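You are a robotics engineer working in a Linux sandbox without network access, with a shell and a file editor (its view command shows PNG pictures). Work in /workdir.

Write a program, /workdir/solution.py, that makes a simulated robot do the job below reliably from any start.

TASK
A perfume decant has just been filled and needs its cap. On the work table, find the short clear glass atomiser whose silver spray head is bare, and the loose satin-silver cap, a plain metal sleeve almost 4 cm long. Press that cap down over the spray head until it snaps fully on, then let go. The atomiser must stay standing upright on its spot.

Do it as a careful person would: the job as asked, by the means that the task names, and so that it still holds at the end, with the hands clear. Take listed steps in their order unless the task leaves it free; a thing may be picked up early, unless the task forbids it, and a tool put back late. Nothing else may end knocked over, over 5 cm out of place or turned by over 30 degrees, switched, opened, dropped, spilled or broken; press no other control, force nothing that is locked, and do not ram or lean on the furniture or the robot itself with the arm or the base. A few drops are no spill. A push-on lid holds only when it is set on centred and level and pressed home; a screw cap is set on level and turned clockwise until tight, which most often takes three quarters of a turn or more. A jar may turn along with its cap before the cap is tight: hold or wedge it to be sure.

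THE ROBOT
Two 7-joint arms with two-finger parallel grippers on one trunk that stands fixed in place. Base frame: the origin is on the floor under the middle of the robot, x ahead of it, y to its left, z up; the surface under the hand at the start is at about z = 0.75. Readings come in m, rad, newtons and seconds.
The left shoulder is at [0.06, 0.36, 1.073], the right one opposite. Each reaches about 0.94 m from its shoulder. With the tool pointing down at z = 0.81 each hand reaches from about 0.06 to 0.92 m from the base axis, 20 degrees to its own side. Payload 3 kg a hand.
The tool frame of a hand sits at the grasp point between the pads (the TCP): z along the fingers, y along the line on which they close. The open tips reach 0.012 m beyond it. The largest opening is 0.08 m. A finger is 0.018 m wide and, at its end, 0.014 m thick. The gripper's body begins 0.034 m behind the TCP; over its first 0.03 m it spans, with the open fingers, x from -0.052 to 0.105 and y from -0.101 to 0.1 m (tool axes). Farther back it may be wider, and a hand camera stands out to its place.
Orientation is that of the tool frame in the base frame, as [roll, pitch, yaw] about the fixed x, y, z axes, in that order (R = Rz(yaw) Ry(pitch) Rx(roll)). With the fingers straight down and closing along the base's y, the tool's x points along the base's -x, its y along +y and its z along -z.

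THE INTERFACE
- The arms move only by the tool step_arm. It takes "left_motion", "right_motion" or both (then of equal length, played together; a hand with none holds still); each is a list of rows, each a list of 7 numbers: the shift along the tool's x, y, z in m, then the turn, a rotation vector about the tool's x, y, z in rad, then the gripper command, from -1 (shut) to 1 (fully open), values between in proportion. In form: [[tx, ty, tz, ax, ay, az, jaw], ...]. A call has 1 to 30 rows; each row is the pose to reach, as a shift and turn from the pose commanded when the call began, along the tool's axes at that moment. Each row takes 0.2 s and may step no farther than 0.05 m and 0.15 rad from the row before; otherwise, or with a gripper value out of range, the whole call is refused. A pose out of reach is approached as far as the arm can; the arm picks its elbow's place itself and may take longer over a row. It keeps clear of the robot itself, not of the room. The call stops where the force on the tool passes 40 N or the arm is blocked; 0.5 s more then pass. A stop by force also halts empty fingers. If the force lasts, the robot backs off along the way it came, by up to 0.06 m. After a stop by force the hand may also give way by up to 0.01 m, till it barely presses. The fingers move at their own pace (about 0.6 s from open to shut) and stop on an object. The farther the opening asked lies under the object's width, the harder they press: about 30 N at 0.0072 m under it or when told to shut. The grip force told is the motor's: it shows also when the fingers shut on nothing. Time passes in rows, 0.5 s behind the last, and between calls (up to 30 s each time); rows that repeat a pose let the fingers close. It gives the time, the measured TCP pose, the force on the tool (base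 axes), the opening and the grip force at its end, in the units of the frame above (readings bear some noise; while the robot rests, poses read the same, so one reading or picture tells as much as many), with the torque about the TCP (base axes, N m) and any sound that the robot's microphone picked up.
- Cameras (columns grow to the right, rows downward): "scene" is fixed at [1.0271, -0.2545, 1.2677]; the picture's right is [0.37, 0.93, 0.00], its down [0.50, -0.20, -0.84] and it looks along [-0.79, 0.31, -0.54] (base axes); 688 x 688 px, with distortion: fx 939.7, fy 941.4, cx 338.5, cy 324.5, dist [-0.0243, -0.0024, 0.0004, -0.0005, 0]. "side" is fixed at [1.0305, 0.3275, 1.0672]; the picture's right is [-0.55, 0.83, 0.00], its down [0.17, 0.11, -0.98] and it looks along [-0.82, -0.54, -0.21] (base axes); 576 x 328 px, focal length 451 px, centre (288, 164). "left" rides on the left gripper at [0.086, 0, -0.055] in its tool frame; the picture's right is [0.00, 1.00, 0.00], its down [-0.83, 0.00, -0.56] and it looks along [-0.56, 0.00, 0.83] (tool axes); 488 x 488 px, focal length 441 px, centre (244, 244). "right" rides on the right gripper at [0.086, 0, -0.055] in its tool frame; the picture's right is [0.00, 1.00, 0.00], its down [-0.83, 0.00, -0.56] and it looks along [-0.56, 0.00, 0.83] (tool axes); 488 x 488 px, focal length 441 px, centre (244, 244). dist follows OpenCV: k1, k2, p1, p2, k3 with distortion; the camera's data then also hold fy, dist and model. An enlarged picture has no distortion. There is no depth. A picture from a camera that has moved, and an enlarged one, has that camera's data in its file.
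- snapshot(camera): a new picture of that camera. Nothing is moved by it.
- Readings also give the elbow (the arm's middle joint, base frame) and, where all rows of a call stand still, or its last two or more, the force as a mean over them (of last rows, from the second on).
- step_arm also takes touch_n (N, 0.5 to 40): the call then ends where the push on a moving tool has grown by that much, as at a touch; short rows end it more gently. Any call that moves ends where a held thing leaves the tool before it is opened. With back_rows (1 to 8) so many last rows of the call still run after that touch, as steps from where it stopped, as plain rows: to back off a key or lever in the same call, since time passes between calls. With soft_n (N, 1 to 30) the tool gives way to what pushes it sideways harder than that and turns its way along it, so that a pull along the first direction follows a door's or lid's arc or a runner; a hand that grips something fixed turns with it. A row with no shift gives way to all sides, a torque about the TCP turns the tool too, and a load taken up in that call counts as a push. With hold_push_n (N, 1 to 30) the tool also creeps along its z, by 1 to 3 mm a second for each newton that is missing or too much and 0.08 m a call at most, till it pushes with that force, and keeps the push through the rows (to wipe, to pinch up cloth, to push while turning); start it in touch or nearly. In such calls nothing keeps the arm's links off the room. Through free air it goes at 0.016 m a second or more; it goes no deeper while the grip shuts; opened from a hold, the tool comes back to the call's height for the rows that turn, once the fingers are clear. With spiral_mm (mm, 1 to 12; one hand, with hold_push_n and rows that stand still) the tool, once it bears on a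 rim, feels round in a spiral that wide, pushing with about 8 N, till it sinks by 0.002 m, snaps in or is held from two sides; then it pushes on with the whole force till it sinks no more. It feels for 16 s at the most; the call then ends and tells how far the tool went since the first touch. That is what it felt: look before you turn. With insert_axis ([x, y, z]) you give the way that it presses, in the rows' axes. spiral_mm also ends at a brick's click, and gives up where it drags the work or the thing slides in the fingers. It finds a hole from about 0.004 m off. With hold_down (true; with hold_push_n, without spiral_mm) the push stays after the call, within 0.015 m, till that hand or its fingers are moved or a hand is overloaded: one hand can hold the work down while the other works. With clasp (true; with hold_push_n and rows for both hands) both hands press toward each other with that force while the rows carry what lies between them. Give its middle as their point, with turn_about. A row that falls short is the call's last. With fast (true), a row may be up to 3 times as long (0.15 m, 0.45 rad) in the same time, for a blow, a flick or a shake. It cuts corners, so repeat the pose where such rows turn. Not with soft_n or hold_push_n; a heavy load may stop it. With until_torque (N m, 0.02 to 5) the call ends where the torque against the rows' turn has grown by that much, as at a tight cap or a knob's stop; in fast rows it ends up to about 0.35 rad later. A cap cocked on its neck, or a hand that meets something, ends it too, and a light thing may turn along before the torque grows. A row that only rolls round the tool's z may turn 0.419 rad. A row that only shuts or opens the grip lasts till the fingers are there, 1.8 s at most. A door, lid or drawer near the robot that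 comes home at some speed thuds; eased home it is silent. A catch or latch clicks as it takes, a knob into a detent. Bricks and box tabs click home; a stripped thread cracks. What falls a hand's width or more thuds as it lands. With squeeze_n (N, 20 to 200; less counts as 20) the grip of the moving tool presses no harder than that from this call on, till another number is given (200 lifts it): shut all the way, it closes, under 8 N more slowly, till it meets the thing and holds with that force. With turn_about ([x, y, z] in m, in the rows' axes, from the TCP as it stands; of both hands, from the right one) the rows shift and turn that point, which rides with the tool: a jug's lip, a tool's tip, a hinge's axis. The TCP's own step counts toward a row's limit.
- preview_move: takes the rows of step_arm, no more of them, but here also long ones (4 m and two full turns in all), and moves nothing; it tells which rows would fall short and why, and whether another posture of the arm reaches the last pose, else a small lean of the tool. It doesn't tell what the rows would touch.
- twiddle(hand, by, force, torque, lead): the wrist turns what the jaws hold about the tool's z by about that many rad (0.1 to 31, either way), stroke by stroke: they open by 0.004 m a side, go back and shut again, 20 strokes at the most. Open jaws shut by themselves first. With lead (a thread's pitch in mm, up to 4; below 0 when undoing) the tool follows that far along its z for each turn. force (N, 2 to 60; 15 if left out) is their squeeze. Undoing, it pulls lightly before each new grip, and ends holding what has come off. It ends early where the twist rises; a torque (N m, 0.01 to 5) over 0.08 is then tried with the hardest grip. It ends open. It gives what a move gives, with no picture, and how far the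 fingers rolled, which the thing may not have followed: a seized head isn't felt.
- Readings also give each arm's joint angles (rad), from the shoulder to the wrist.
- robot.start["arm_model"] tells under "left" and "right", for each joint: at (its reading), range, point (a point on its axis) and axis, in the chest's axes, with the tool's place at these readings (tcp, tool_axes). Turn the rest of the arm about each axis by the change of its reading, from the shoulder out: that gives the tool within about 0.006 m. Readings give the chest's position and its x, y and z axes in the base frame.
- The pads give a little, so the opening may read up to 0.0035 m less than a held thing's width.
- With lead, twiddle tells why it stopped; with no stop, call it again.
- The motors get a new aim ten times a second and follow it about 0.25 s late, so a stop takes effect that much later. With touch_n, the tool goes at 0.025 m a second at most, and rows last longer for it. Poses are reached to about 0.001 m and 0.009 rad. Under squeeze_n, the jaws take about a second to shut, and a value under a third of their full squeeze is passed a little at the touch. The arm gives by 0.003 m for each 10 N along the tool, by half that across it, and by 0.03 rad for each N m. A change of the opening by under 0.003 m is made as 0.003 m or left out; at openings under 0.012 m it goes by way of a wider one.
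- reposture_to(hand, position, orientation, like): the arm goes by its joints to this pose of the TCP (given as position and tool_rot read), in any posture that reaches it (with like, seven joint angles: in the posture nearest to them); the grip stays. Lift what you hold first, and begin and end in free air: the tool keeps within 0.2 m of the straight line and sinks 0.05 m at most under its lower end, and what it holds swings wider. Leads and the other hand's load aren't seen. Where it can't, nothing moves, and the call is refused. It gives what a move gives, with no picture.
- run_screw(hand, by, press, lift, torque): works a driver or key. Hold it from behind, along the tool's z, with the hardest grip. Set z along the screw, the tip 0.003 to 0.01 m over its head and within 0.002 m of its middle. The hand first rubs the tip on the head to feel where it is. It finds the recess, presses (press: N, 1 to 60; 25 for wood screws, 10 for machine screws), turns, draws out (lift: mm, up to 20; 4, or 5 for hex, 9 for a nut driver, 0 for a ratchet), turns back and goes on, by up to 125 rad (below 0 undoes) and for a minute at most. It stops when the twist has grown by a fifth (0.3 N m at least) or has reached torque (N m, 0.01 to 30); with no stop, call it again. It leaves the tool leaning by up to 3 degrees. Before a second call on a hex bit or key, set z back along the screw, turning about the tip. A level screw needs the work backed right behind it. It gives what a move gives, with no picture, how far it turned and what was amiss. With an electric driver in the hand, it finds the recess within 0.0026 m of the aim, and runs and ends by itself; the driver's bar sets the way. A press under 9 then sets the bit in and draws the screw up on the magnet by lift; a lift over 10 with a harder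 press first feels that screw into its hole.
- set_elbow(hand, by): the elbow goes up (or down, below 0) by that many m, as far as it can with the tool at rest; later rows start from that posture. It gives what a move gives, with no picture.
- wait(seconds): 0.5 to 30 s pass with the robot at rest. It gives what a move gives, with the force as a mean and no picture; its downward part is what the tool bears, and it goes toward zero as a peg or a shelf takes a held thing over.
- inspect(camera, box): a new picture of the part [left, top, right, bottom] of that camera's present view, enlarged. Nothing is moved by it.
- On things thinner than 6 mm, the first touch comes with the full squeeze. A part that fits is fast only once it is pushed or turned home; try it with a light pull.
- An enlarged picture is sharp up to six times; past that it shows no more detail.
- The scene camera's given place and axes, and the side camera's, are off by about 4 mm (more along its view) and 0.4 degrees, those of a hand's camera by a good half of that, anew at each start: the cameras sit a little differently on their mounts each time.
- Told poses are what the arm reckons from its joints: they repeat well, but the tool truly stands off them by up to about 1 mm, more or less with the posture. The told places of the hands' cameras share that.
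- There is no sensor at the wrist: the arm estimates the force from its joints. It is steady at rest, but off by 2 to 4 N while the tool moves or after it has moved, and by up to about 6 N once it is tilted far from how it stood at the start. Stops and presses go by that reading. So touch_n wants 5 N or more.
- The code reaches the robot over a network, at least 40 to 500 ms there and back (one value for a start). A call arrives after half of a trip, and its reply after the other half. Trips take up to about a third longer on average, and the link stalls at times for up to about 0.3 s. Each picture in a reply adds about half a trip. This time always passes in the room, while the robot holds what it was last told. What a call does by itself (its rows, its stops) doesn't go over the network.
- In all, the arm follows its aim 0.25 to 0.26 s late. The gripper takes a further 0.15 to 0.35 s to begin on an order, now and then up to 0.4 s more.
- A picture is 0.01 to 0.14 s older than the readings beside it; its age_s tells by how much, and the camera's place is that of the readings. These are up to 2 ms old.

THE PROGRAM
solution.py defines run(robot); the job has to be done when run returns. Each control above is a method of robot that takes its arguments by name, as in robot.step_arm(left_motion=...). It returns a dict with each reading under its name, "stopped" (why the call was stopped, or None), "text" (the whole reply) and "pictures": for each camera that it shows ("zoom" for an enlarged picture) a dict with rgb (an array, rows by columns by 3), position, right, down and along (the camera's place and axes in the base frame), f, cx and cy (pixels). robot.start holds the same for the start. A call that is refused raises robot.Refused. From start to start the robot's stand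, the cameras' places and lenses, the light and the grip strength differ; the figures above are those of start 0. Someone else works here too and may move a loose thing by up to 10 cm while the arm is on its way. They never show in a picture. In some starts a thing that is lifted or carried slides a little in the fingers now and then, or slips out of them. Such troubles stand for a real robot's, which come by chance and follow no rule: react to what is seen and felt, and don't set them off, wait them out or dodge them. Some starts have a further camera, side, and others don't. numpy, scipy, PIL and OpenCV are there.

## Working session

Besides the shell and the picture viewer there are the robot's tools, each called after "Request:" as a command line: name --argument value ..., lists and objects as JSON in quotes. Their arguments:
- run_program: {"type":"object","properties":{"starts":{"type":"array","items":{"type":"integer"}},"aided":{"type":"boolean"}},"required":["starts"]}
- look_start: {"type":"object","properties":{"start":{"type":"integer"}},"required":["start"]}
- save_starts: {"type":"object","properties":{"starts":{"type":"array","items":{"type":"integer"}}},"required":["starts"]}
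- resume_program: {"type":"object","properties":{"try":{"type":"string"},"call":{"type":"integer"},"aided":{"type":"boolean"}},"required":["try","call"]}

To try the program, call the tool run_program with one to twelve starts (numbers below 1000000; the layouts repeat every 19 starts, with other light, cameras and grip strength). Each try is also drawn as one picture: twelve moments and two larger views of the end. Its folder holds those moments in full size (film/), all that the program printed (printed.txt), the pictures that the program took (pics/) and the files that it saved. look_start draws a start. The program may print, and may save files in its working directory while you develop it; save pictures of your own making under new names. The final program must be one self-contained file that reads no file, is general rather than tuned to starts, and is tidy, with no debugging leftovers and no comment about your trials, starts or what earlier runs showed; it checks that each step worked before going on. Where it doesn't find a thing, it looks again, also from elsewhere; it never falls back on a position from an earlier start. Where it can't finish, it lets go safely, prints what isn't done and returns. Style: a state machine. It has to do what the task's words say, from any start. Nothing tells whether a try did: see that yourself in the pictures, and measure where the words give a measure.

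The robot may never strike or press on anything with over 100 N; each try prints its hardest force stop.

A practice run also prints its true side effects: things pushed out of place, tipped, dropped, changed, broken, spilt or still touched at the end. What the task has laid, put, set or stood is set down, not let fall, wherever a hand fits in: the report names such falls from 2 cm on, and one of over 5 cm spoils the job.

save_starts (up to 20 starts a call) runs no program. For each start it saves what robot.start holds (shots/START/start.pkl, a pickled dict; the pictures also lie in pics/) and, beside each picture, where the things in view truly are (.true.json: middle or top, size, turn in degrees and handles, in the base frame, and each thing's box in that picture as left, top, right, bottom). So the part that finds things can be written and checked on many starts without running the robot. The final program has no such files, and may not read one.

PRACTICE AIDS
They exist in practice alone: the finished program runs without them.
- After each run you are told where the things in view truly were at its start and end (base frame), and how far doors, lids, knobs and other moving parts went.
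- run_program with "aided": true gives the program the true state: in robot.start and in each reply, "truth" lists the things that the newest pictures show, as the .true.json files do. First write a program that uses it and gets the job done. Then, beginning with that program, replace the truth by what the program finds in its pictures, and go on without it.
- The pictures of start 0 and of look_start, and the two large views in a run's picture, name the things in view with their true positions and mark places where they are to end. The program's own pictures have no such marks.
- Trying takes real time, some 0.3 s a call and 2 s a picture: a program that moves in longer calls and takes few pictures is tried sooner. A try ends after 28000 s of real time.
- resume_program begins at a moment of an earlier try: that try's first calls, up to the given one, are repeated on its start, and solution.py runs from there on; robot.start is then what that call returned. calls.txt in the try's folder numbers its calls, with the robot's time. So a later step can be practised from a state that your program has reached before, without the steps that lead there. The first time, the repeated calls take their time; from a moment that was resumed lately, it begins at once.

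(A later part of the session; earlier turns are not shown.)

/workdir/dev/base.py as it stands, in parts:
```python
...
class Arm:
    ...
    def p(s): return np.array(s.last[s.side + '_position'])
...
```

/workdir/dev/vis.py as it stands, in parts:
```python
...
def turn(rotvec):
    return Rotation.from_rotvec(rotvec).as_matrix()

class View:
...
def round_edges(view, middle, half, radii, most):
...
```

View /tmp/a.png

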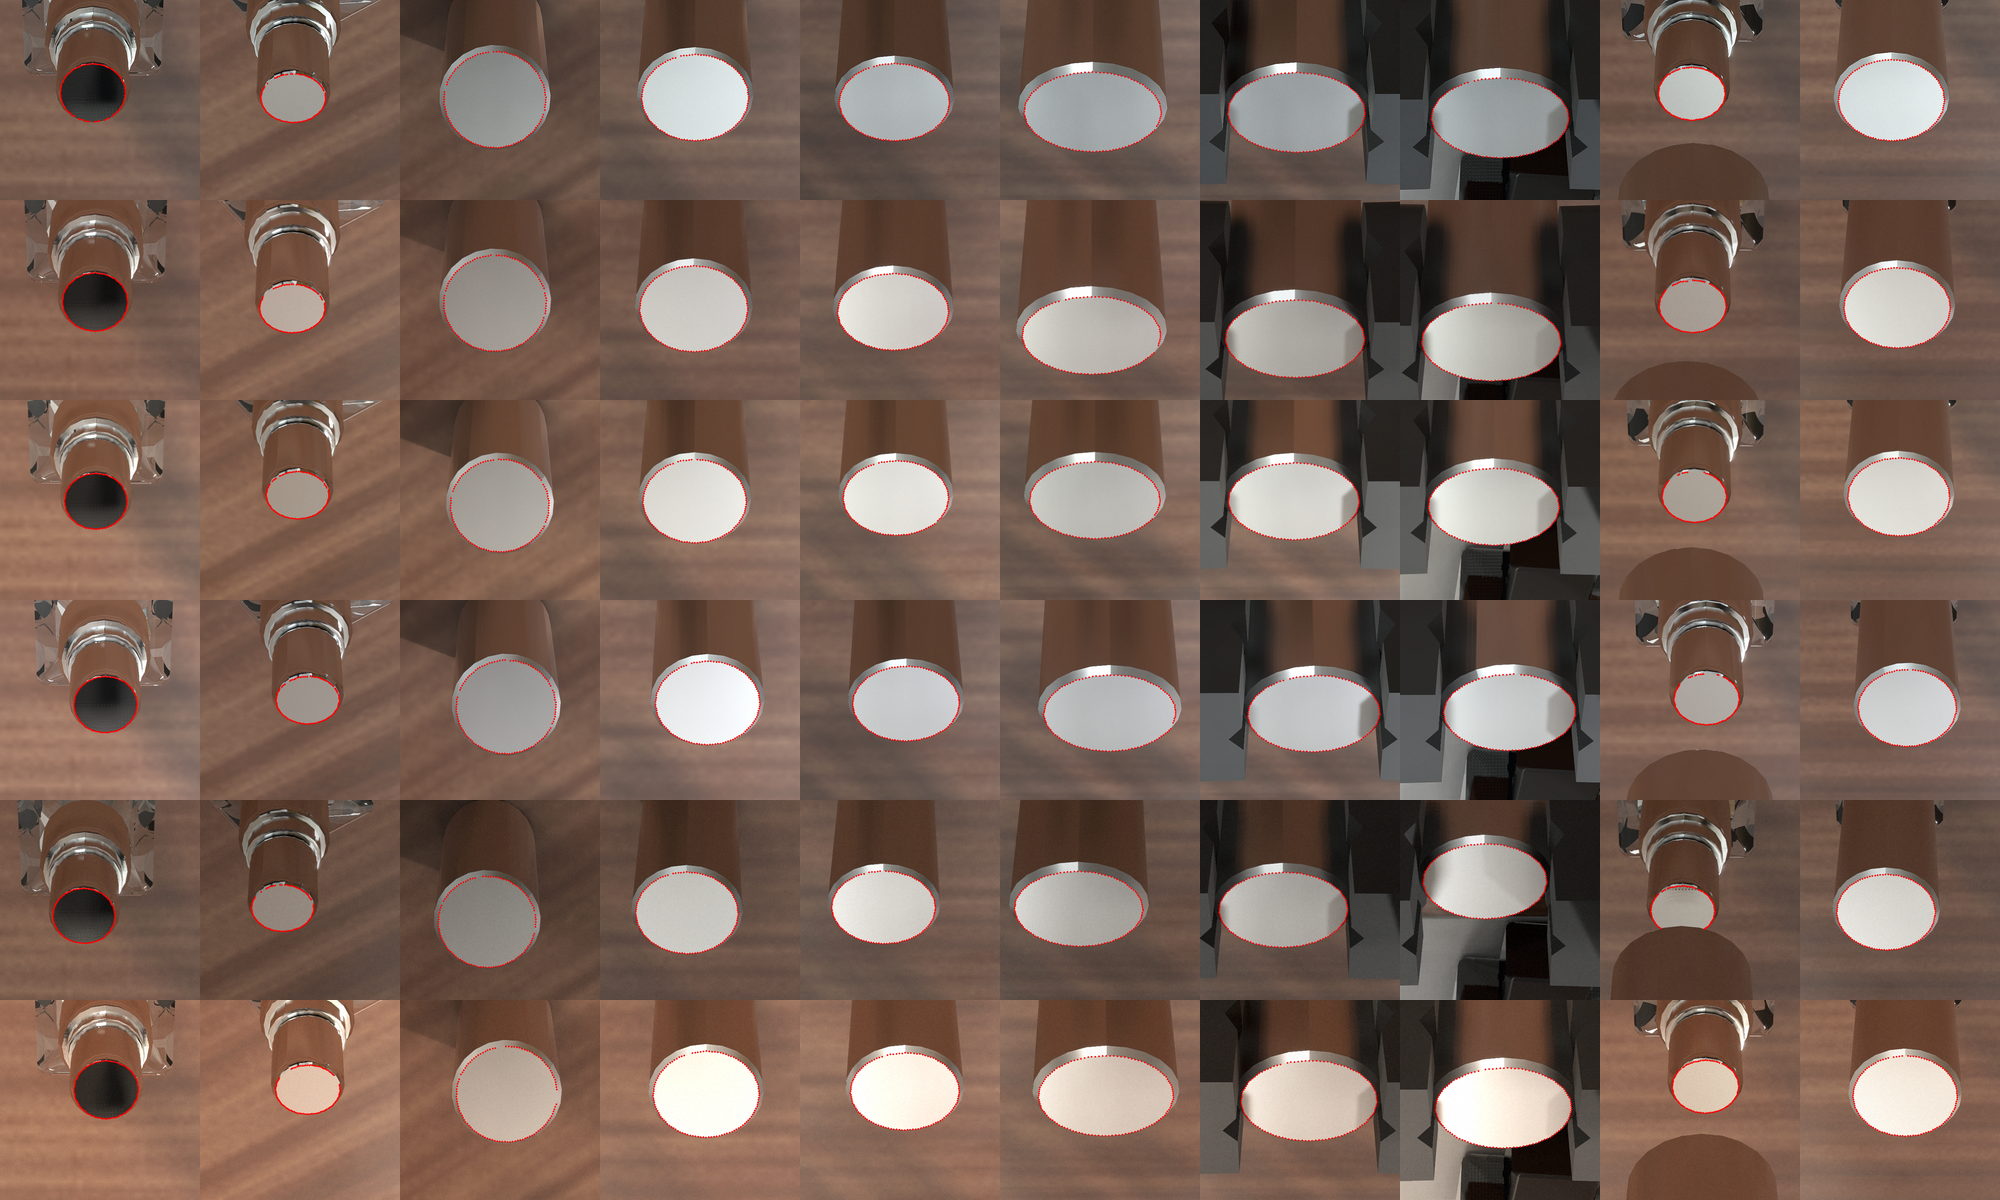

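```bash
cd /workdir && cat > dev/t2.py <<'EOF'
import sys; sys.path.insert(0,'dev')
from vis import *
import pickle
np.set_printoptions(precision=2, suppress=True, linewidth=200)
F=pickle.load(open('/tmp/fits.pkl','rb'))
groups={'bot':['bot0z','bot1z','carryb'],'cap':['cap0z','cap1z','cap2z','prez']}
for fixed in (False,True):
  for s in range(1,13):
    obs=[(k,F[s,t][0]) for k,ts in enumerate(groups.values()) for t in ts]
    def pts(x):
        o=[]
        for k,d in obs:
            v=d['view']; local=(d['centre']-v.origin)@v.axes
            o.append(v.origin+v.axes@(x[:3]*1e-3+turn(x[3:6]*1e-3)@local*(SC[k] if fixed else 1+x[6+k])))
        return np.array(o)
    ks=np.array([k for k,d in obs])
    def res(x):
        P=pts(x); M=np.array([P[ks==k].mean(0) for k in (0,1)])
        return np.r_[((P-M[ks])*1e3/0.1).ravel(), x[:3]/2.5, x[3:6]/4, x[6:]*0.01]
    r=optimize.least_squares(res,np.zeros(8)); x=r.x; P=pts(x)
    if not fixed:
        print(s,'t',x[:3],'r',x[3:6],'R %.3f %.3f'%(4.7*(1+x[6]),7.6*(1+x[7])),'rms',(r.fun[:21].reshape(-1,3)*0.1).std(0),'bot',(P[ks==0].mean(0)-F[s,'bot0z'][1])*1e3,'cap',(P[ks==1].mean(0)-F[s,'cap0z'][1])*1e3)
        ALL=globals().setdefault('ALL',[]); ALL.append(1+x[6:8])
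    elif s<5: print(s,(r.fun[:21].reshape(-1,3)*0.1).T)
  SC=np.median(ALL,0); print(SC*[4.7,7.6]*100)
for s in range(1,13):
    o=[]
    for t in ('prez','gripz','carryz'):
        d=F[s,t][0]; v=d['view']; T=v.axes@np.array([[0,1,0],[-.827,0,-.562],[-.562,0,.827]])
        o+=[((d['centre']-v.origin)*SC[1]@T+[0.086,0,-0.055])*1e3, np.degrees(d['normal']@T)[:2]]
    print(s,*o)
EOF
python3 dev/t2.py
```

```text
1 t [0.17 1.41 0.91] r [ 3.01  0.79 -0.28] R 4.200 7.686 rms [0.11 0.03 0.08] bot [-0.1  -0.7   0.38] cap [-0.09 -0.6   1.59]
2 t [-0.1   0.26  0.2 ] r [2.69 0.77 4.02] R 4.210 7.695 rms [0.13 0.05 0.13] bot [-0.49 -0.63  2.17] cap [-0.81 -0.52  3.6 ]
3 t [0.8  0.83 0.59] r [ 2.41  1.9  -1.29] R 4.168 7.692 rms [0.09 0.06 0.09] bot [-0.69  0.27  2.85] cap [-0.13  0.03  3.05]
4 t [ 3.69 -1.89 -1.3 ] r [ 8.5  -1.78  2.32] R 4.208 7.684 rms [0.11 0.06 0.14] bot [-0.14  0.95 -0.87] cap [-0.21  1.1   0.85]
5 t [0.67 0.36 0.07] r [11.75  5.05 -2.32] R 4.165 7.686 rms [0.21 0.09 0.18] bot [ 0.42  0.71 -3.25] cap [ 1.01  0.6  -2.92]
6 t [2.78 1.38 1.43] r [7.44 1.17 6.13] R 4.157 7.672 rms [0.22 0.1  0.27] bot [0.58 2.42 1.14] cap [0.63 2.29 1.65]
7 t [-0.95 -0.68 -0.37] r [4.35 0.77 0.1 ] R 4.222 7.692 rms [0.14 0.04 0.09] bot [ 0.32 -0.05 -2.47] cap [-0.35  0.08 -0.7 ]
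8 t [ 2.41 -2.32 -1.38] r [1.58 0.67 0.79] R 4.227 7.691 rms [0.15 0.07 0.05] bot [-0.99  0.53 -5.81] cap [-1.4   0.53 -4.07]
9 t [ 3.15 -2.81 -1.71] r [ 6.44 -5.01  0.2 ] R 4.190 7.685 rms [0.06 0.09 0.1 ] bot [-0.07  0.06 -3.76] cap [ 0.18  0.1  -2.95]
10 t [-0.4  -1.47 -1.  ] r [-1.62  1.16  3.15] R 4.211 7.691 rms [0.06 0.02 0.1 ] bot [-0.21  0.71 -1.9 ] cap [-0.71  0.58 -0.6 ]
11 t [-0.09  1.8   1.4 ] r [ 9.81 -0.86 -0.42] R 4.199 7.723 rms [0.15 0.06 0.17] bot [ 0.04  0.46 -1.96] cap [ 0.2   0.41 -1.22]
12 t [ 1.49 -0.82  0.42] r [ 2.44 -2.18  2.67] R 4.122 7.686 rms [0.31 0.09 0.31] bot [-0.41  2.4  -0.47] cap [ 0.69  2.22 -0.85]
[419.92 768.85]
1 [[ 0.14 -0.07 -0.08  0.07 -0.2   0.07  0.06]
 [-0.04  0.    0.04  0.   -0.03  0.    0.02]
 [-0.12  0.04  0.08 -0.02 -0.1   0.12 -0.01]]
2 [[ 0.1   0.05 -0.15 -0.05  0.13 -0.22  0.14]
 [ 0.01  0.06 -0.07 -0.06  0.04  0.08 -0.06]
 [-0.16  0.01  0.16  0.11 -0.1   0.13 -0.14]]
3 [[ 0.04  0.02 -0.06 -0.02  0.05 -0.12  0.09]
 [ 0.06 -0.07  0.01  0.07 -0.06 -0.11  0.1 ]
 [-0.24  0.02  0.22  0.02 -0.02  0.07 -0.07]]
4 [[ 0.19 -0.05 -0.14  0.04 -0.18  0.04  0.09]
 [-0.09  0.07  0.03 -0.07  0.12 -0.   -0.05]
 [-0.25  0.07  0.18  0.   -0.01 -0.09  0.09]]
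[419.92 768.85]
1 [ 2.13 -0.2  -3.03] [ 0.11 -0.3 ] [ 2.05  0.01 -3.04] [ 0.23 -0.15] [ 2.07  0.02 -3.05] [ 0.26 -0.18]
2 [ 1.63  0.65 -5.21] [ 0.01 -0.04] [-15.03  -1.61   4.29] [ 3.73 -3.04] [ 1.73 -0.06 -5.3 ] [0.06 0.12]
3 [ 0.68 -0.14 -4.94] [-0.01  0.07] [ 0.78 -0.95 -5.38] [-0.06  0.06] [ 0.82 -0.95 -5.36] [ 0.01 -0.08]
4 [-2.83 -2.57 -3.14] [0.07 0.  ] [-3.03 -3.26 -3.28] [0.22 0.09] [-2.98 -3.25 -3.3 ] [0.23 0.02]
5 [-0.9  -0.59  0.35] [0.04 0.09] [-0.99 -0.94  0.28] [0.22 0.12] [-0.95 -0.93  0.25] [0.25 0.01]
6 [ 1.2  -0.53 -4.04] [0.1  0.24] [ 1.   -2.37 -3.87] [0.29 0.15] [ 1.02 -2.37 -3.88] [0.29 0.11]
7 [-1.17  1.79 -1.11] [-0.06 -0.13] [-1.27  1.2  -1.12] [0.09 0.95] [-1.2   1.13 -0.77] [0.08 0.45]
8 [-1.53 -1.98  2.41] [0.03 0.15] [-1.43 -2.25  2.16] [-0.02  0.12] [-1.41 -2.24  2.14] [-0.01  0.05]
9 [-3.22 -2.54  0.72] [ 0.1  -0.09] [-3.31 -1.97  0.64] [0.24 0.98] [-3.24 -2.08  5.42] [0.22 0.59]
10 [-1.1   1.52 -0.98] [ 0.04 -0.  ] [-0.98  0.15 -1.33] [-0.06  0.03] [-0.96  0.15 -1.33] [-0.01 -0.03]
11 [ 2.51  1.51 -1.29] [0.03 0.09] [ 2.4   0.82 -1.82] [0.29 0.08] [ 2.44  0.82 -1.84] [ 0.32 -0.01]
12 [-1.42  1.24 -1.47] [-0.08  0.2 ] [-1.06 -0.04 -1.65] [-0.46  0.8 ] [-1.05 -0.05 -1.66] [-0.42  0.72]
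```

```bash
cd /workdir && cat > dev/t3.py <<'EOF'
import sys; sys.path.insert(0,'dev')
from vis import *
import pickle, time
np.set_printoptions(precision=2, suppress=True, linewidth=200)
F=pickle.load(open('/tmp/fits.pkl','rb'))
for s in range(1,13):
    P=[]
    for t,k in (('carryb',4.2/4.7),('endz',7.69/7.6)):
        d=F[s,t][0]; v=d['view']; P.append(v.origin+(d['centre']-v.origin)*k)
    L=dict(pickle.load(open(f'runs/005_start{s}/log.pkl','rb')))
    o=[]
    t0=time.time()
    for tag in ('survey0','survey1'):
        v=View(L[tag]['pictures']['left'])
        for g,R in ((F[s,'bot0z'][1],0.0044),(F[s,'cap0z'][1],0.0081)):
            c=round_edges(v,np.array([0.58,0,g[2]]),0.28,R*np.array([0.9,1,1.1]),8)
            hit=[i for i,x in enumerate(c) if np.linalg.norm(x[1]-g)<0.008]
            oth=[x[0] for i,x in enumerate(c) if i not in hit]
            o.append(f"{hit[:1]} {c[hit[0]][0] if hit else 0:.2f}/{max(oth,default=0):.2f}")
    print(s,'snap' if 'heard: snap' in open(f'runs/005_start{s}/printed.txt').read() else '    ','%.2f'%((P[1]-P[0])[2]*1e3),*o,'%.1fs'%(time.time()-t0))
for s in range(0,19,3):
    st=pickle.load(open(f'shots/{s}/start.pkl','rb'))
    for h in ('left','right'):
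        R=Rotation.from_euler('xyz',st[h+'_tool_rot']).as_matrix(); p=st['pictures'][h]
        print(R.T@(p['position']-st[h+'_position'])*1e3, R.T@p['along']*1e3,end=' | ')
    print()
EOF
python3 dev/t3.py
```

```text
1 snap 11.82 [0] 0.81/0.41 [0] 0.93/0.43 [0] 0.85/0.59 [0] 0.98/0.49 0.6s
2      13.02 [0] 0.73/0.50 [0] 0.90/0.54 [0] 0.86/0.62 [0] 0.93/0.55 0.6s
3 snap 11.34 [0] 0.82/0.47 [0] 0.92/0.47 [0] 0.92/0.62 [0] 0.91/0.46 0.5s
4      12.94 [0] 0.75/0.48 [0] 0.90/0.44 [0] 0.83/0.41 [0] 0.96/0.43 0.5s
5 snap 11.55 [0] 0.73/0.49 [0] 0.92/0.49 [0] 0.90/0.59 [0] 0.97/0.53 0.5s
6      12.84 [0] 0.88/0.46 [0] 0.93/0.54 [0] 0.90/0.45 [0] 0.95/0.58 0.5s
7      12.67 [0] 0.86/0.55 [0] 0.93/0.48 [0] 0.89/0.79 [0] 0.92/0.44 0.6s
8 snap 11.97 [0] 0.78/0.56 [0] 0.94/0.45 [0] 0.83/0.42 [0] 0.97/0.49 0.5s
9 snap 11.50 [0] 0.85/0.49 [0] 0.93/0.43 [0] 0.89/0.68 [0] 0.94/0.42 0.6s
10      12.87 [0] 0.87/0.58 [0] 0.95/0.55 [0] 0.89/0.60 [0] 0.95/0.63 0.5s
11 snap 11.51 [0] 0.79/0.45 [0] 0.94/0.43 [0] 0.90/0.73 [0] 0.94/0.46 0.6s
12      13.13 [0] 0.83/0.47 [0] 0.94/0.49 [0] 0.89/0.59 [0] 0.94/0.57 0.6s
[ 85.3    0.02 -55.3 ] [-562.1    -0.95  827.1 ] | [ 85.61   0.78 -54.23] [-562.95   -1.72  826.47] | 
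[ 85.9  -0.2 -55.3] [-562.2    -0.41  827.  ] | [ 85.7   -0.82 -54.2 ] [-562.2   -0.6  827. ] | 
[ 85.41   0.47 -55.33] [-561.96    0.72  827.18] | [ 86.4   0.2 -54.4] [-561.8     1.16  827.3 ] | 
[ 85.3   -0.27 -55.5 ] [-561.3    0.1  827.7] | [ 84.99   0.79 -54.47] [-561.15   -0.14  827.72] | 
[ 86.31   0.33 -55.33] [-562.56    1.79  826.78] | [ 86.2   -0.57 -54.4 ] [-561.7     3.32  827.3 ] | 
[ 85.4    0.23 -55.4 ] [-561.6    1.3  827.4] | [ 86.1   0.8 -54.3] [-562.2     0.86  827.  ] | 
[ 85.4   0.  -55.4] [-561.9    0.9  827.2] | [ 86.    0.4 -54.4] [-562.5     0.69  826.9 ] | 
```

```bash
cd /workdir && cat > dev/t4.py <<'EOF'
import sys,re; sys.path.insert(0,'dev')
from vis import *
import pickle
np.set_printoptions(precision=2, suppress=True, linewidth=200)
for s in (1,2,7,9):
    L=dict(pickle.load(open(f'runs/005_start{s}/log.pkl','rb')))
    o=[];tags=[];rr=[]
    for l in open(f'runs/005_start{s}/printed.txt'):
        m=re.match(r'[\d.]+ (\w+) left p \[(.*?)\].*rot_mrad \[(.*?)\]',l)
        if m and m[1] in L:
            p=np.array(m[2].split(),float); v=View(L[m[1]]['pictures']['left'])
            o.append((p-v.origin)@v.axes*1e3); tags.append(m[1])
            T=v.axes@np.array([[0,1,0],[-.8271,0,-.5621],[-.5621,0,.8271]])
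            rr.append(np.r_[Rotation.from_matrix(T@np.diag([-1,1,-1.])).as_rotvec()[:2]*1e3-np.array(m[3].split(),float)[:2]])
    o=np.array(o); print(s,tags); print(o.mean(0)); print((o-o.mean(0)).T); print(np.array(rr).T)
EOF
python3 dev/t4.py
```

```text
1 ['bot0', 'bot1', 'cap0', 'cap1', 'cap2', 'pre', 'grip', 'lift', 'carry', 'hover', 'slide']
[ 0.34 39.6  93.99]
[[ 0.33  0.12  0.21 -0.18 -0.12  0.    0.09 -0.18 -0.22  0.16 -0.22]
 [-0.33 -0.18 -0.32  0.23 -0.05  0.16  0.21 -0.07  0.05  0.14  0.17]
 [ 0.26 -0.19 -0.17  0.09  0.14  0.17  0.09 -0.01 -0.26 -0.05 -0.07]]
[[ 0.13 -0.39 -0.25  0.78  0.66  0.4   0.38  0.83  1.19  1.49 -0.31]
 [-0.82 -0.65 -0.52  0.13  0.15 -0.03 -0.03  0.28 -0.42 -0.64 -0.28]]
2 ['bot0', 'bot1', 'cap0', 'cap1', 'cap2', 'pre', 'grip', 'lift', 'carry', 'hover', 'slide']
[ 0.38 39.83 94.09]
[[ 0.14 -0.03  0.11 -0.23 -0.45  0.05 -0.05  0.23  0.06  0.4  -0.21]
 [ 0.01 -0.34 -0.14 -0.12 -0.04  0.02  0.14  0.16  0.24 -0.11  0.18]
 [-0.08 -0.29  0.1  -0.03  0.39 -0.05 -0.23 -0.08 -0.17  0.33  0.12]]
[[-0.64 -0.24  2.65 -1.19 -0.89 -1.25 -1.2  -0.87 -1.15 -1.07 -1.52]
 [-0.42  0.17  0.67  0.22  0.22  0.22  0.36 -1.78  0.5   0.36 -1.28]]
7 ['bot0', 'bot1', 'cap0', 'cap1', 'cap2', 'pre', 'grip', 'lift', 'carry', 'hover', 'slide']
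[ 0.37 40.05 94.25]
[[-0.04  0.14  0.5  -0.31 -0.16  0.03  0.02  0.19 -0.21 -0.27  0.12]
 [-0.58 -0.   -0.21  0.09 -0.26  0.07  0.06  0.31  0.11  0.23  0.19]
 [ 0.3  -0.28 -0.01 -0.03  0.11 -0.02 -0.02 -0.15 -0.1  -0.12  0.32]]
[[-2.05 -0.98 -0.03 -0.67 -1.91 -1.79 -1.84 -1.78 -0.24 -1.89 -1.7 ]
 [-0.14  1.58 -0.77  1.22  1.08  1.06  0.92  1.56  0.92  0.72  0.86]]
9 ['bot0', 'bot1', 'cap0', 'cap1', 'cap2', 'pre', 'grip', 'lift', 'carry', 'hover', 'slide']
[ 0.19 39.6  93.84]
[[ 0.03 -0.13 -0.12 -0.08 -0.03  0.08 -0.03  0.12 -0.25  0.45 -0.04]
 [ 0.21 -0.21 -0.06 -0.15  0.05  0.11  0.09  0.01 -0.18  0.17 -0.05]
 [ 0.19 -0.07 -0.17  0.18  0.13  0.05  0.05 -0.3  -0.1   0.11 -0.07]]
[[ 1.05  0.19  1.17  0.1   0.11  0.09  0.13  0.29 -0.11  0.46 -0.08]
 [ 1.3   1.26  1.28 -0.69 -0.06 -0.06  1.8   0.39  1.52 -0.25  0.08]]
```

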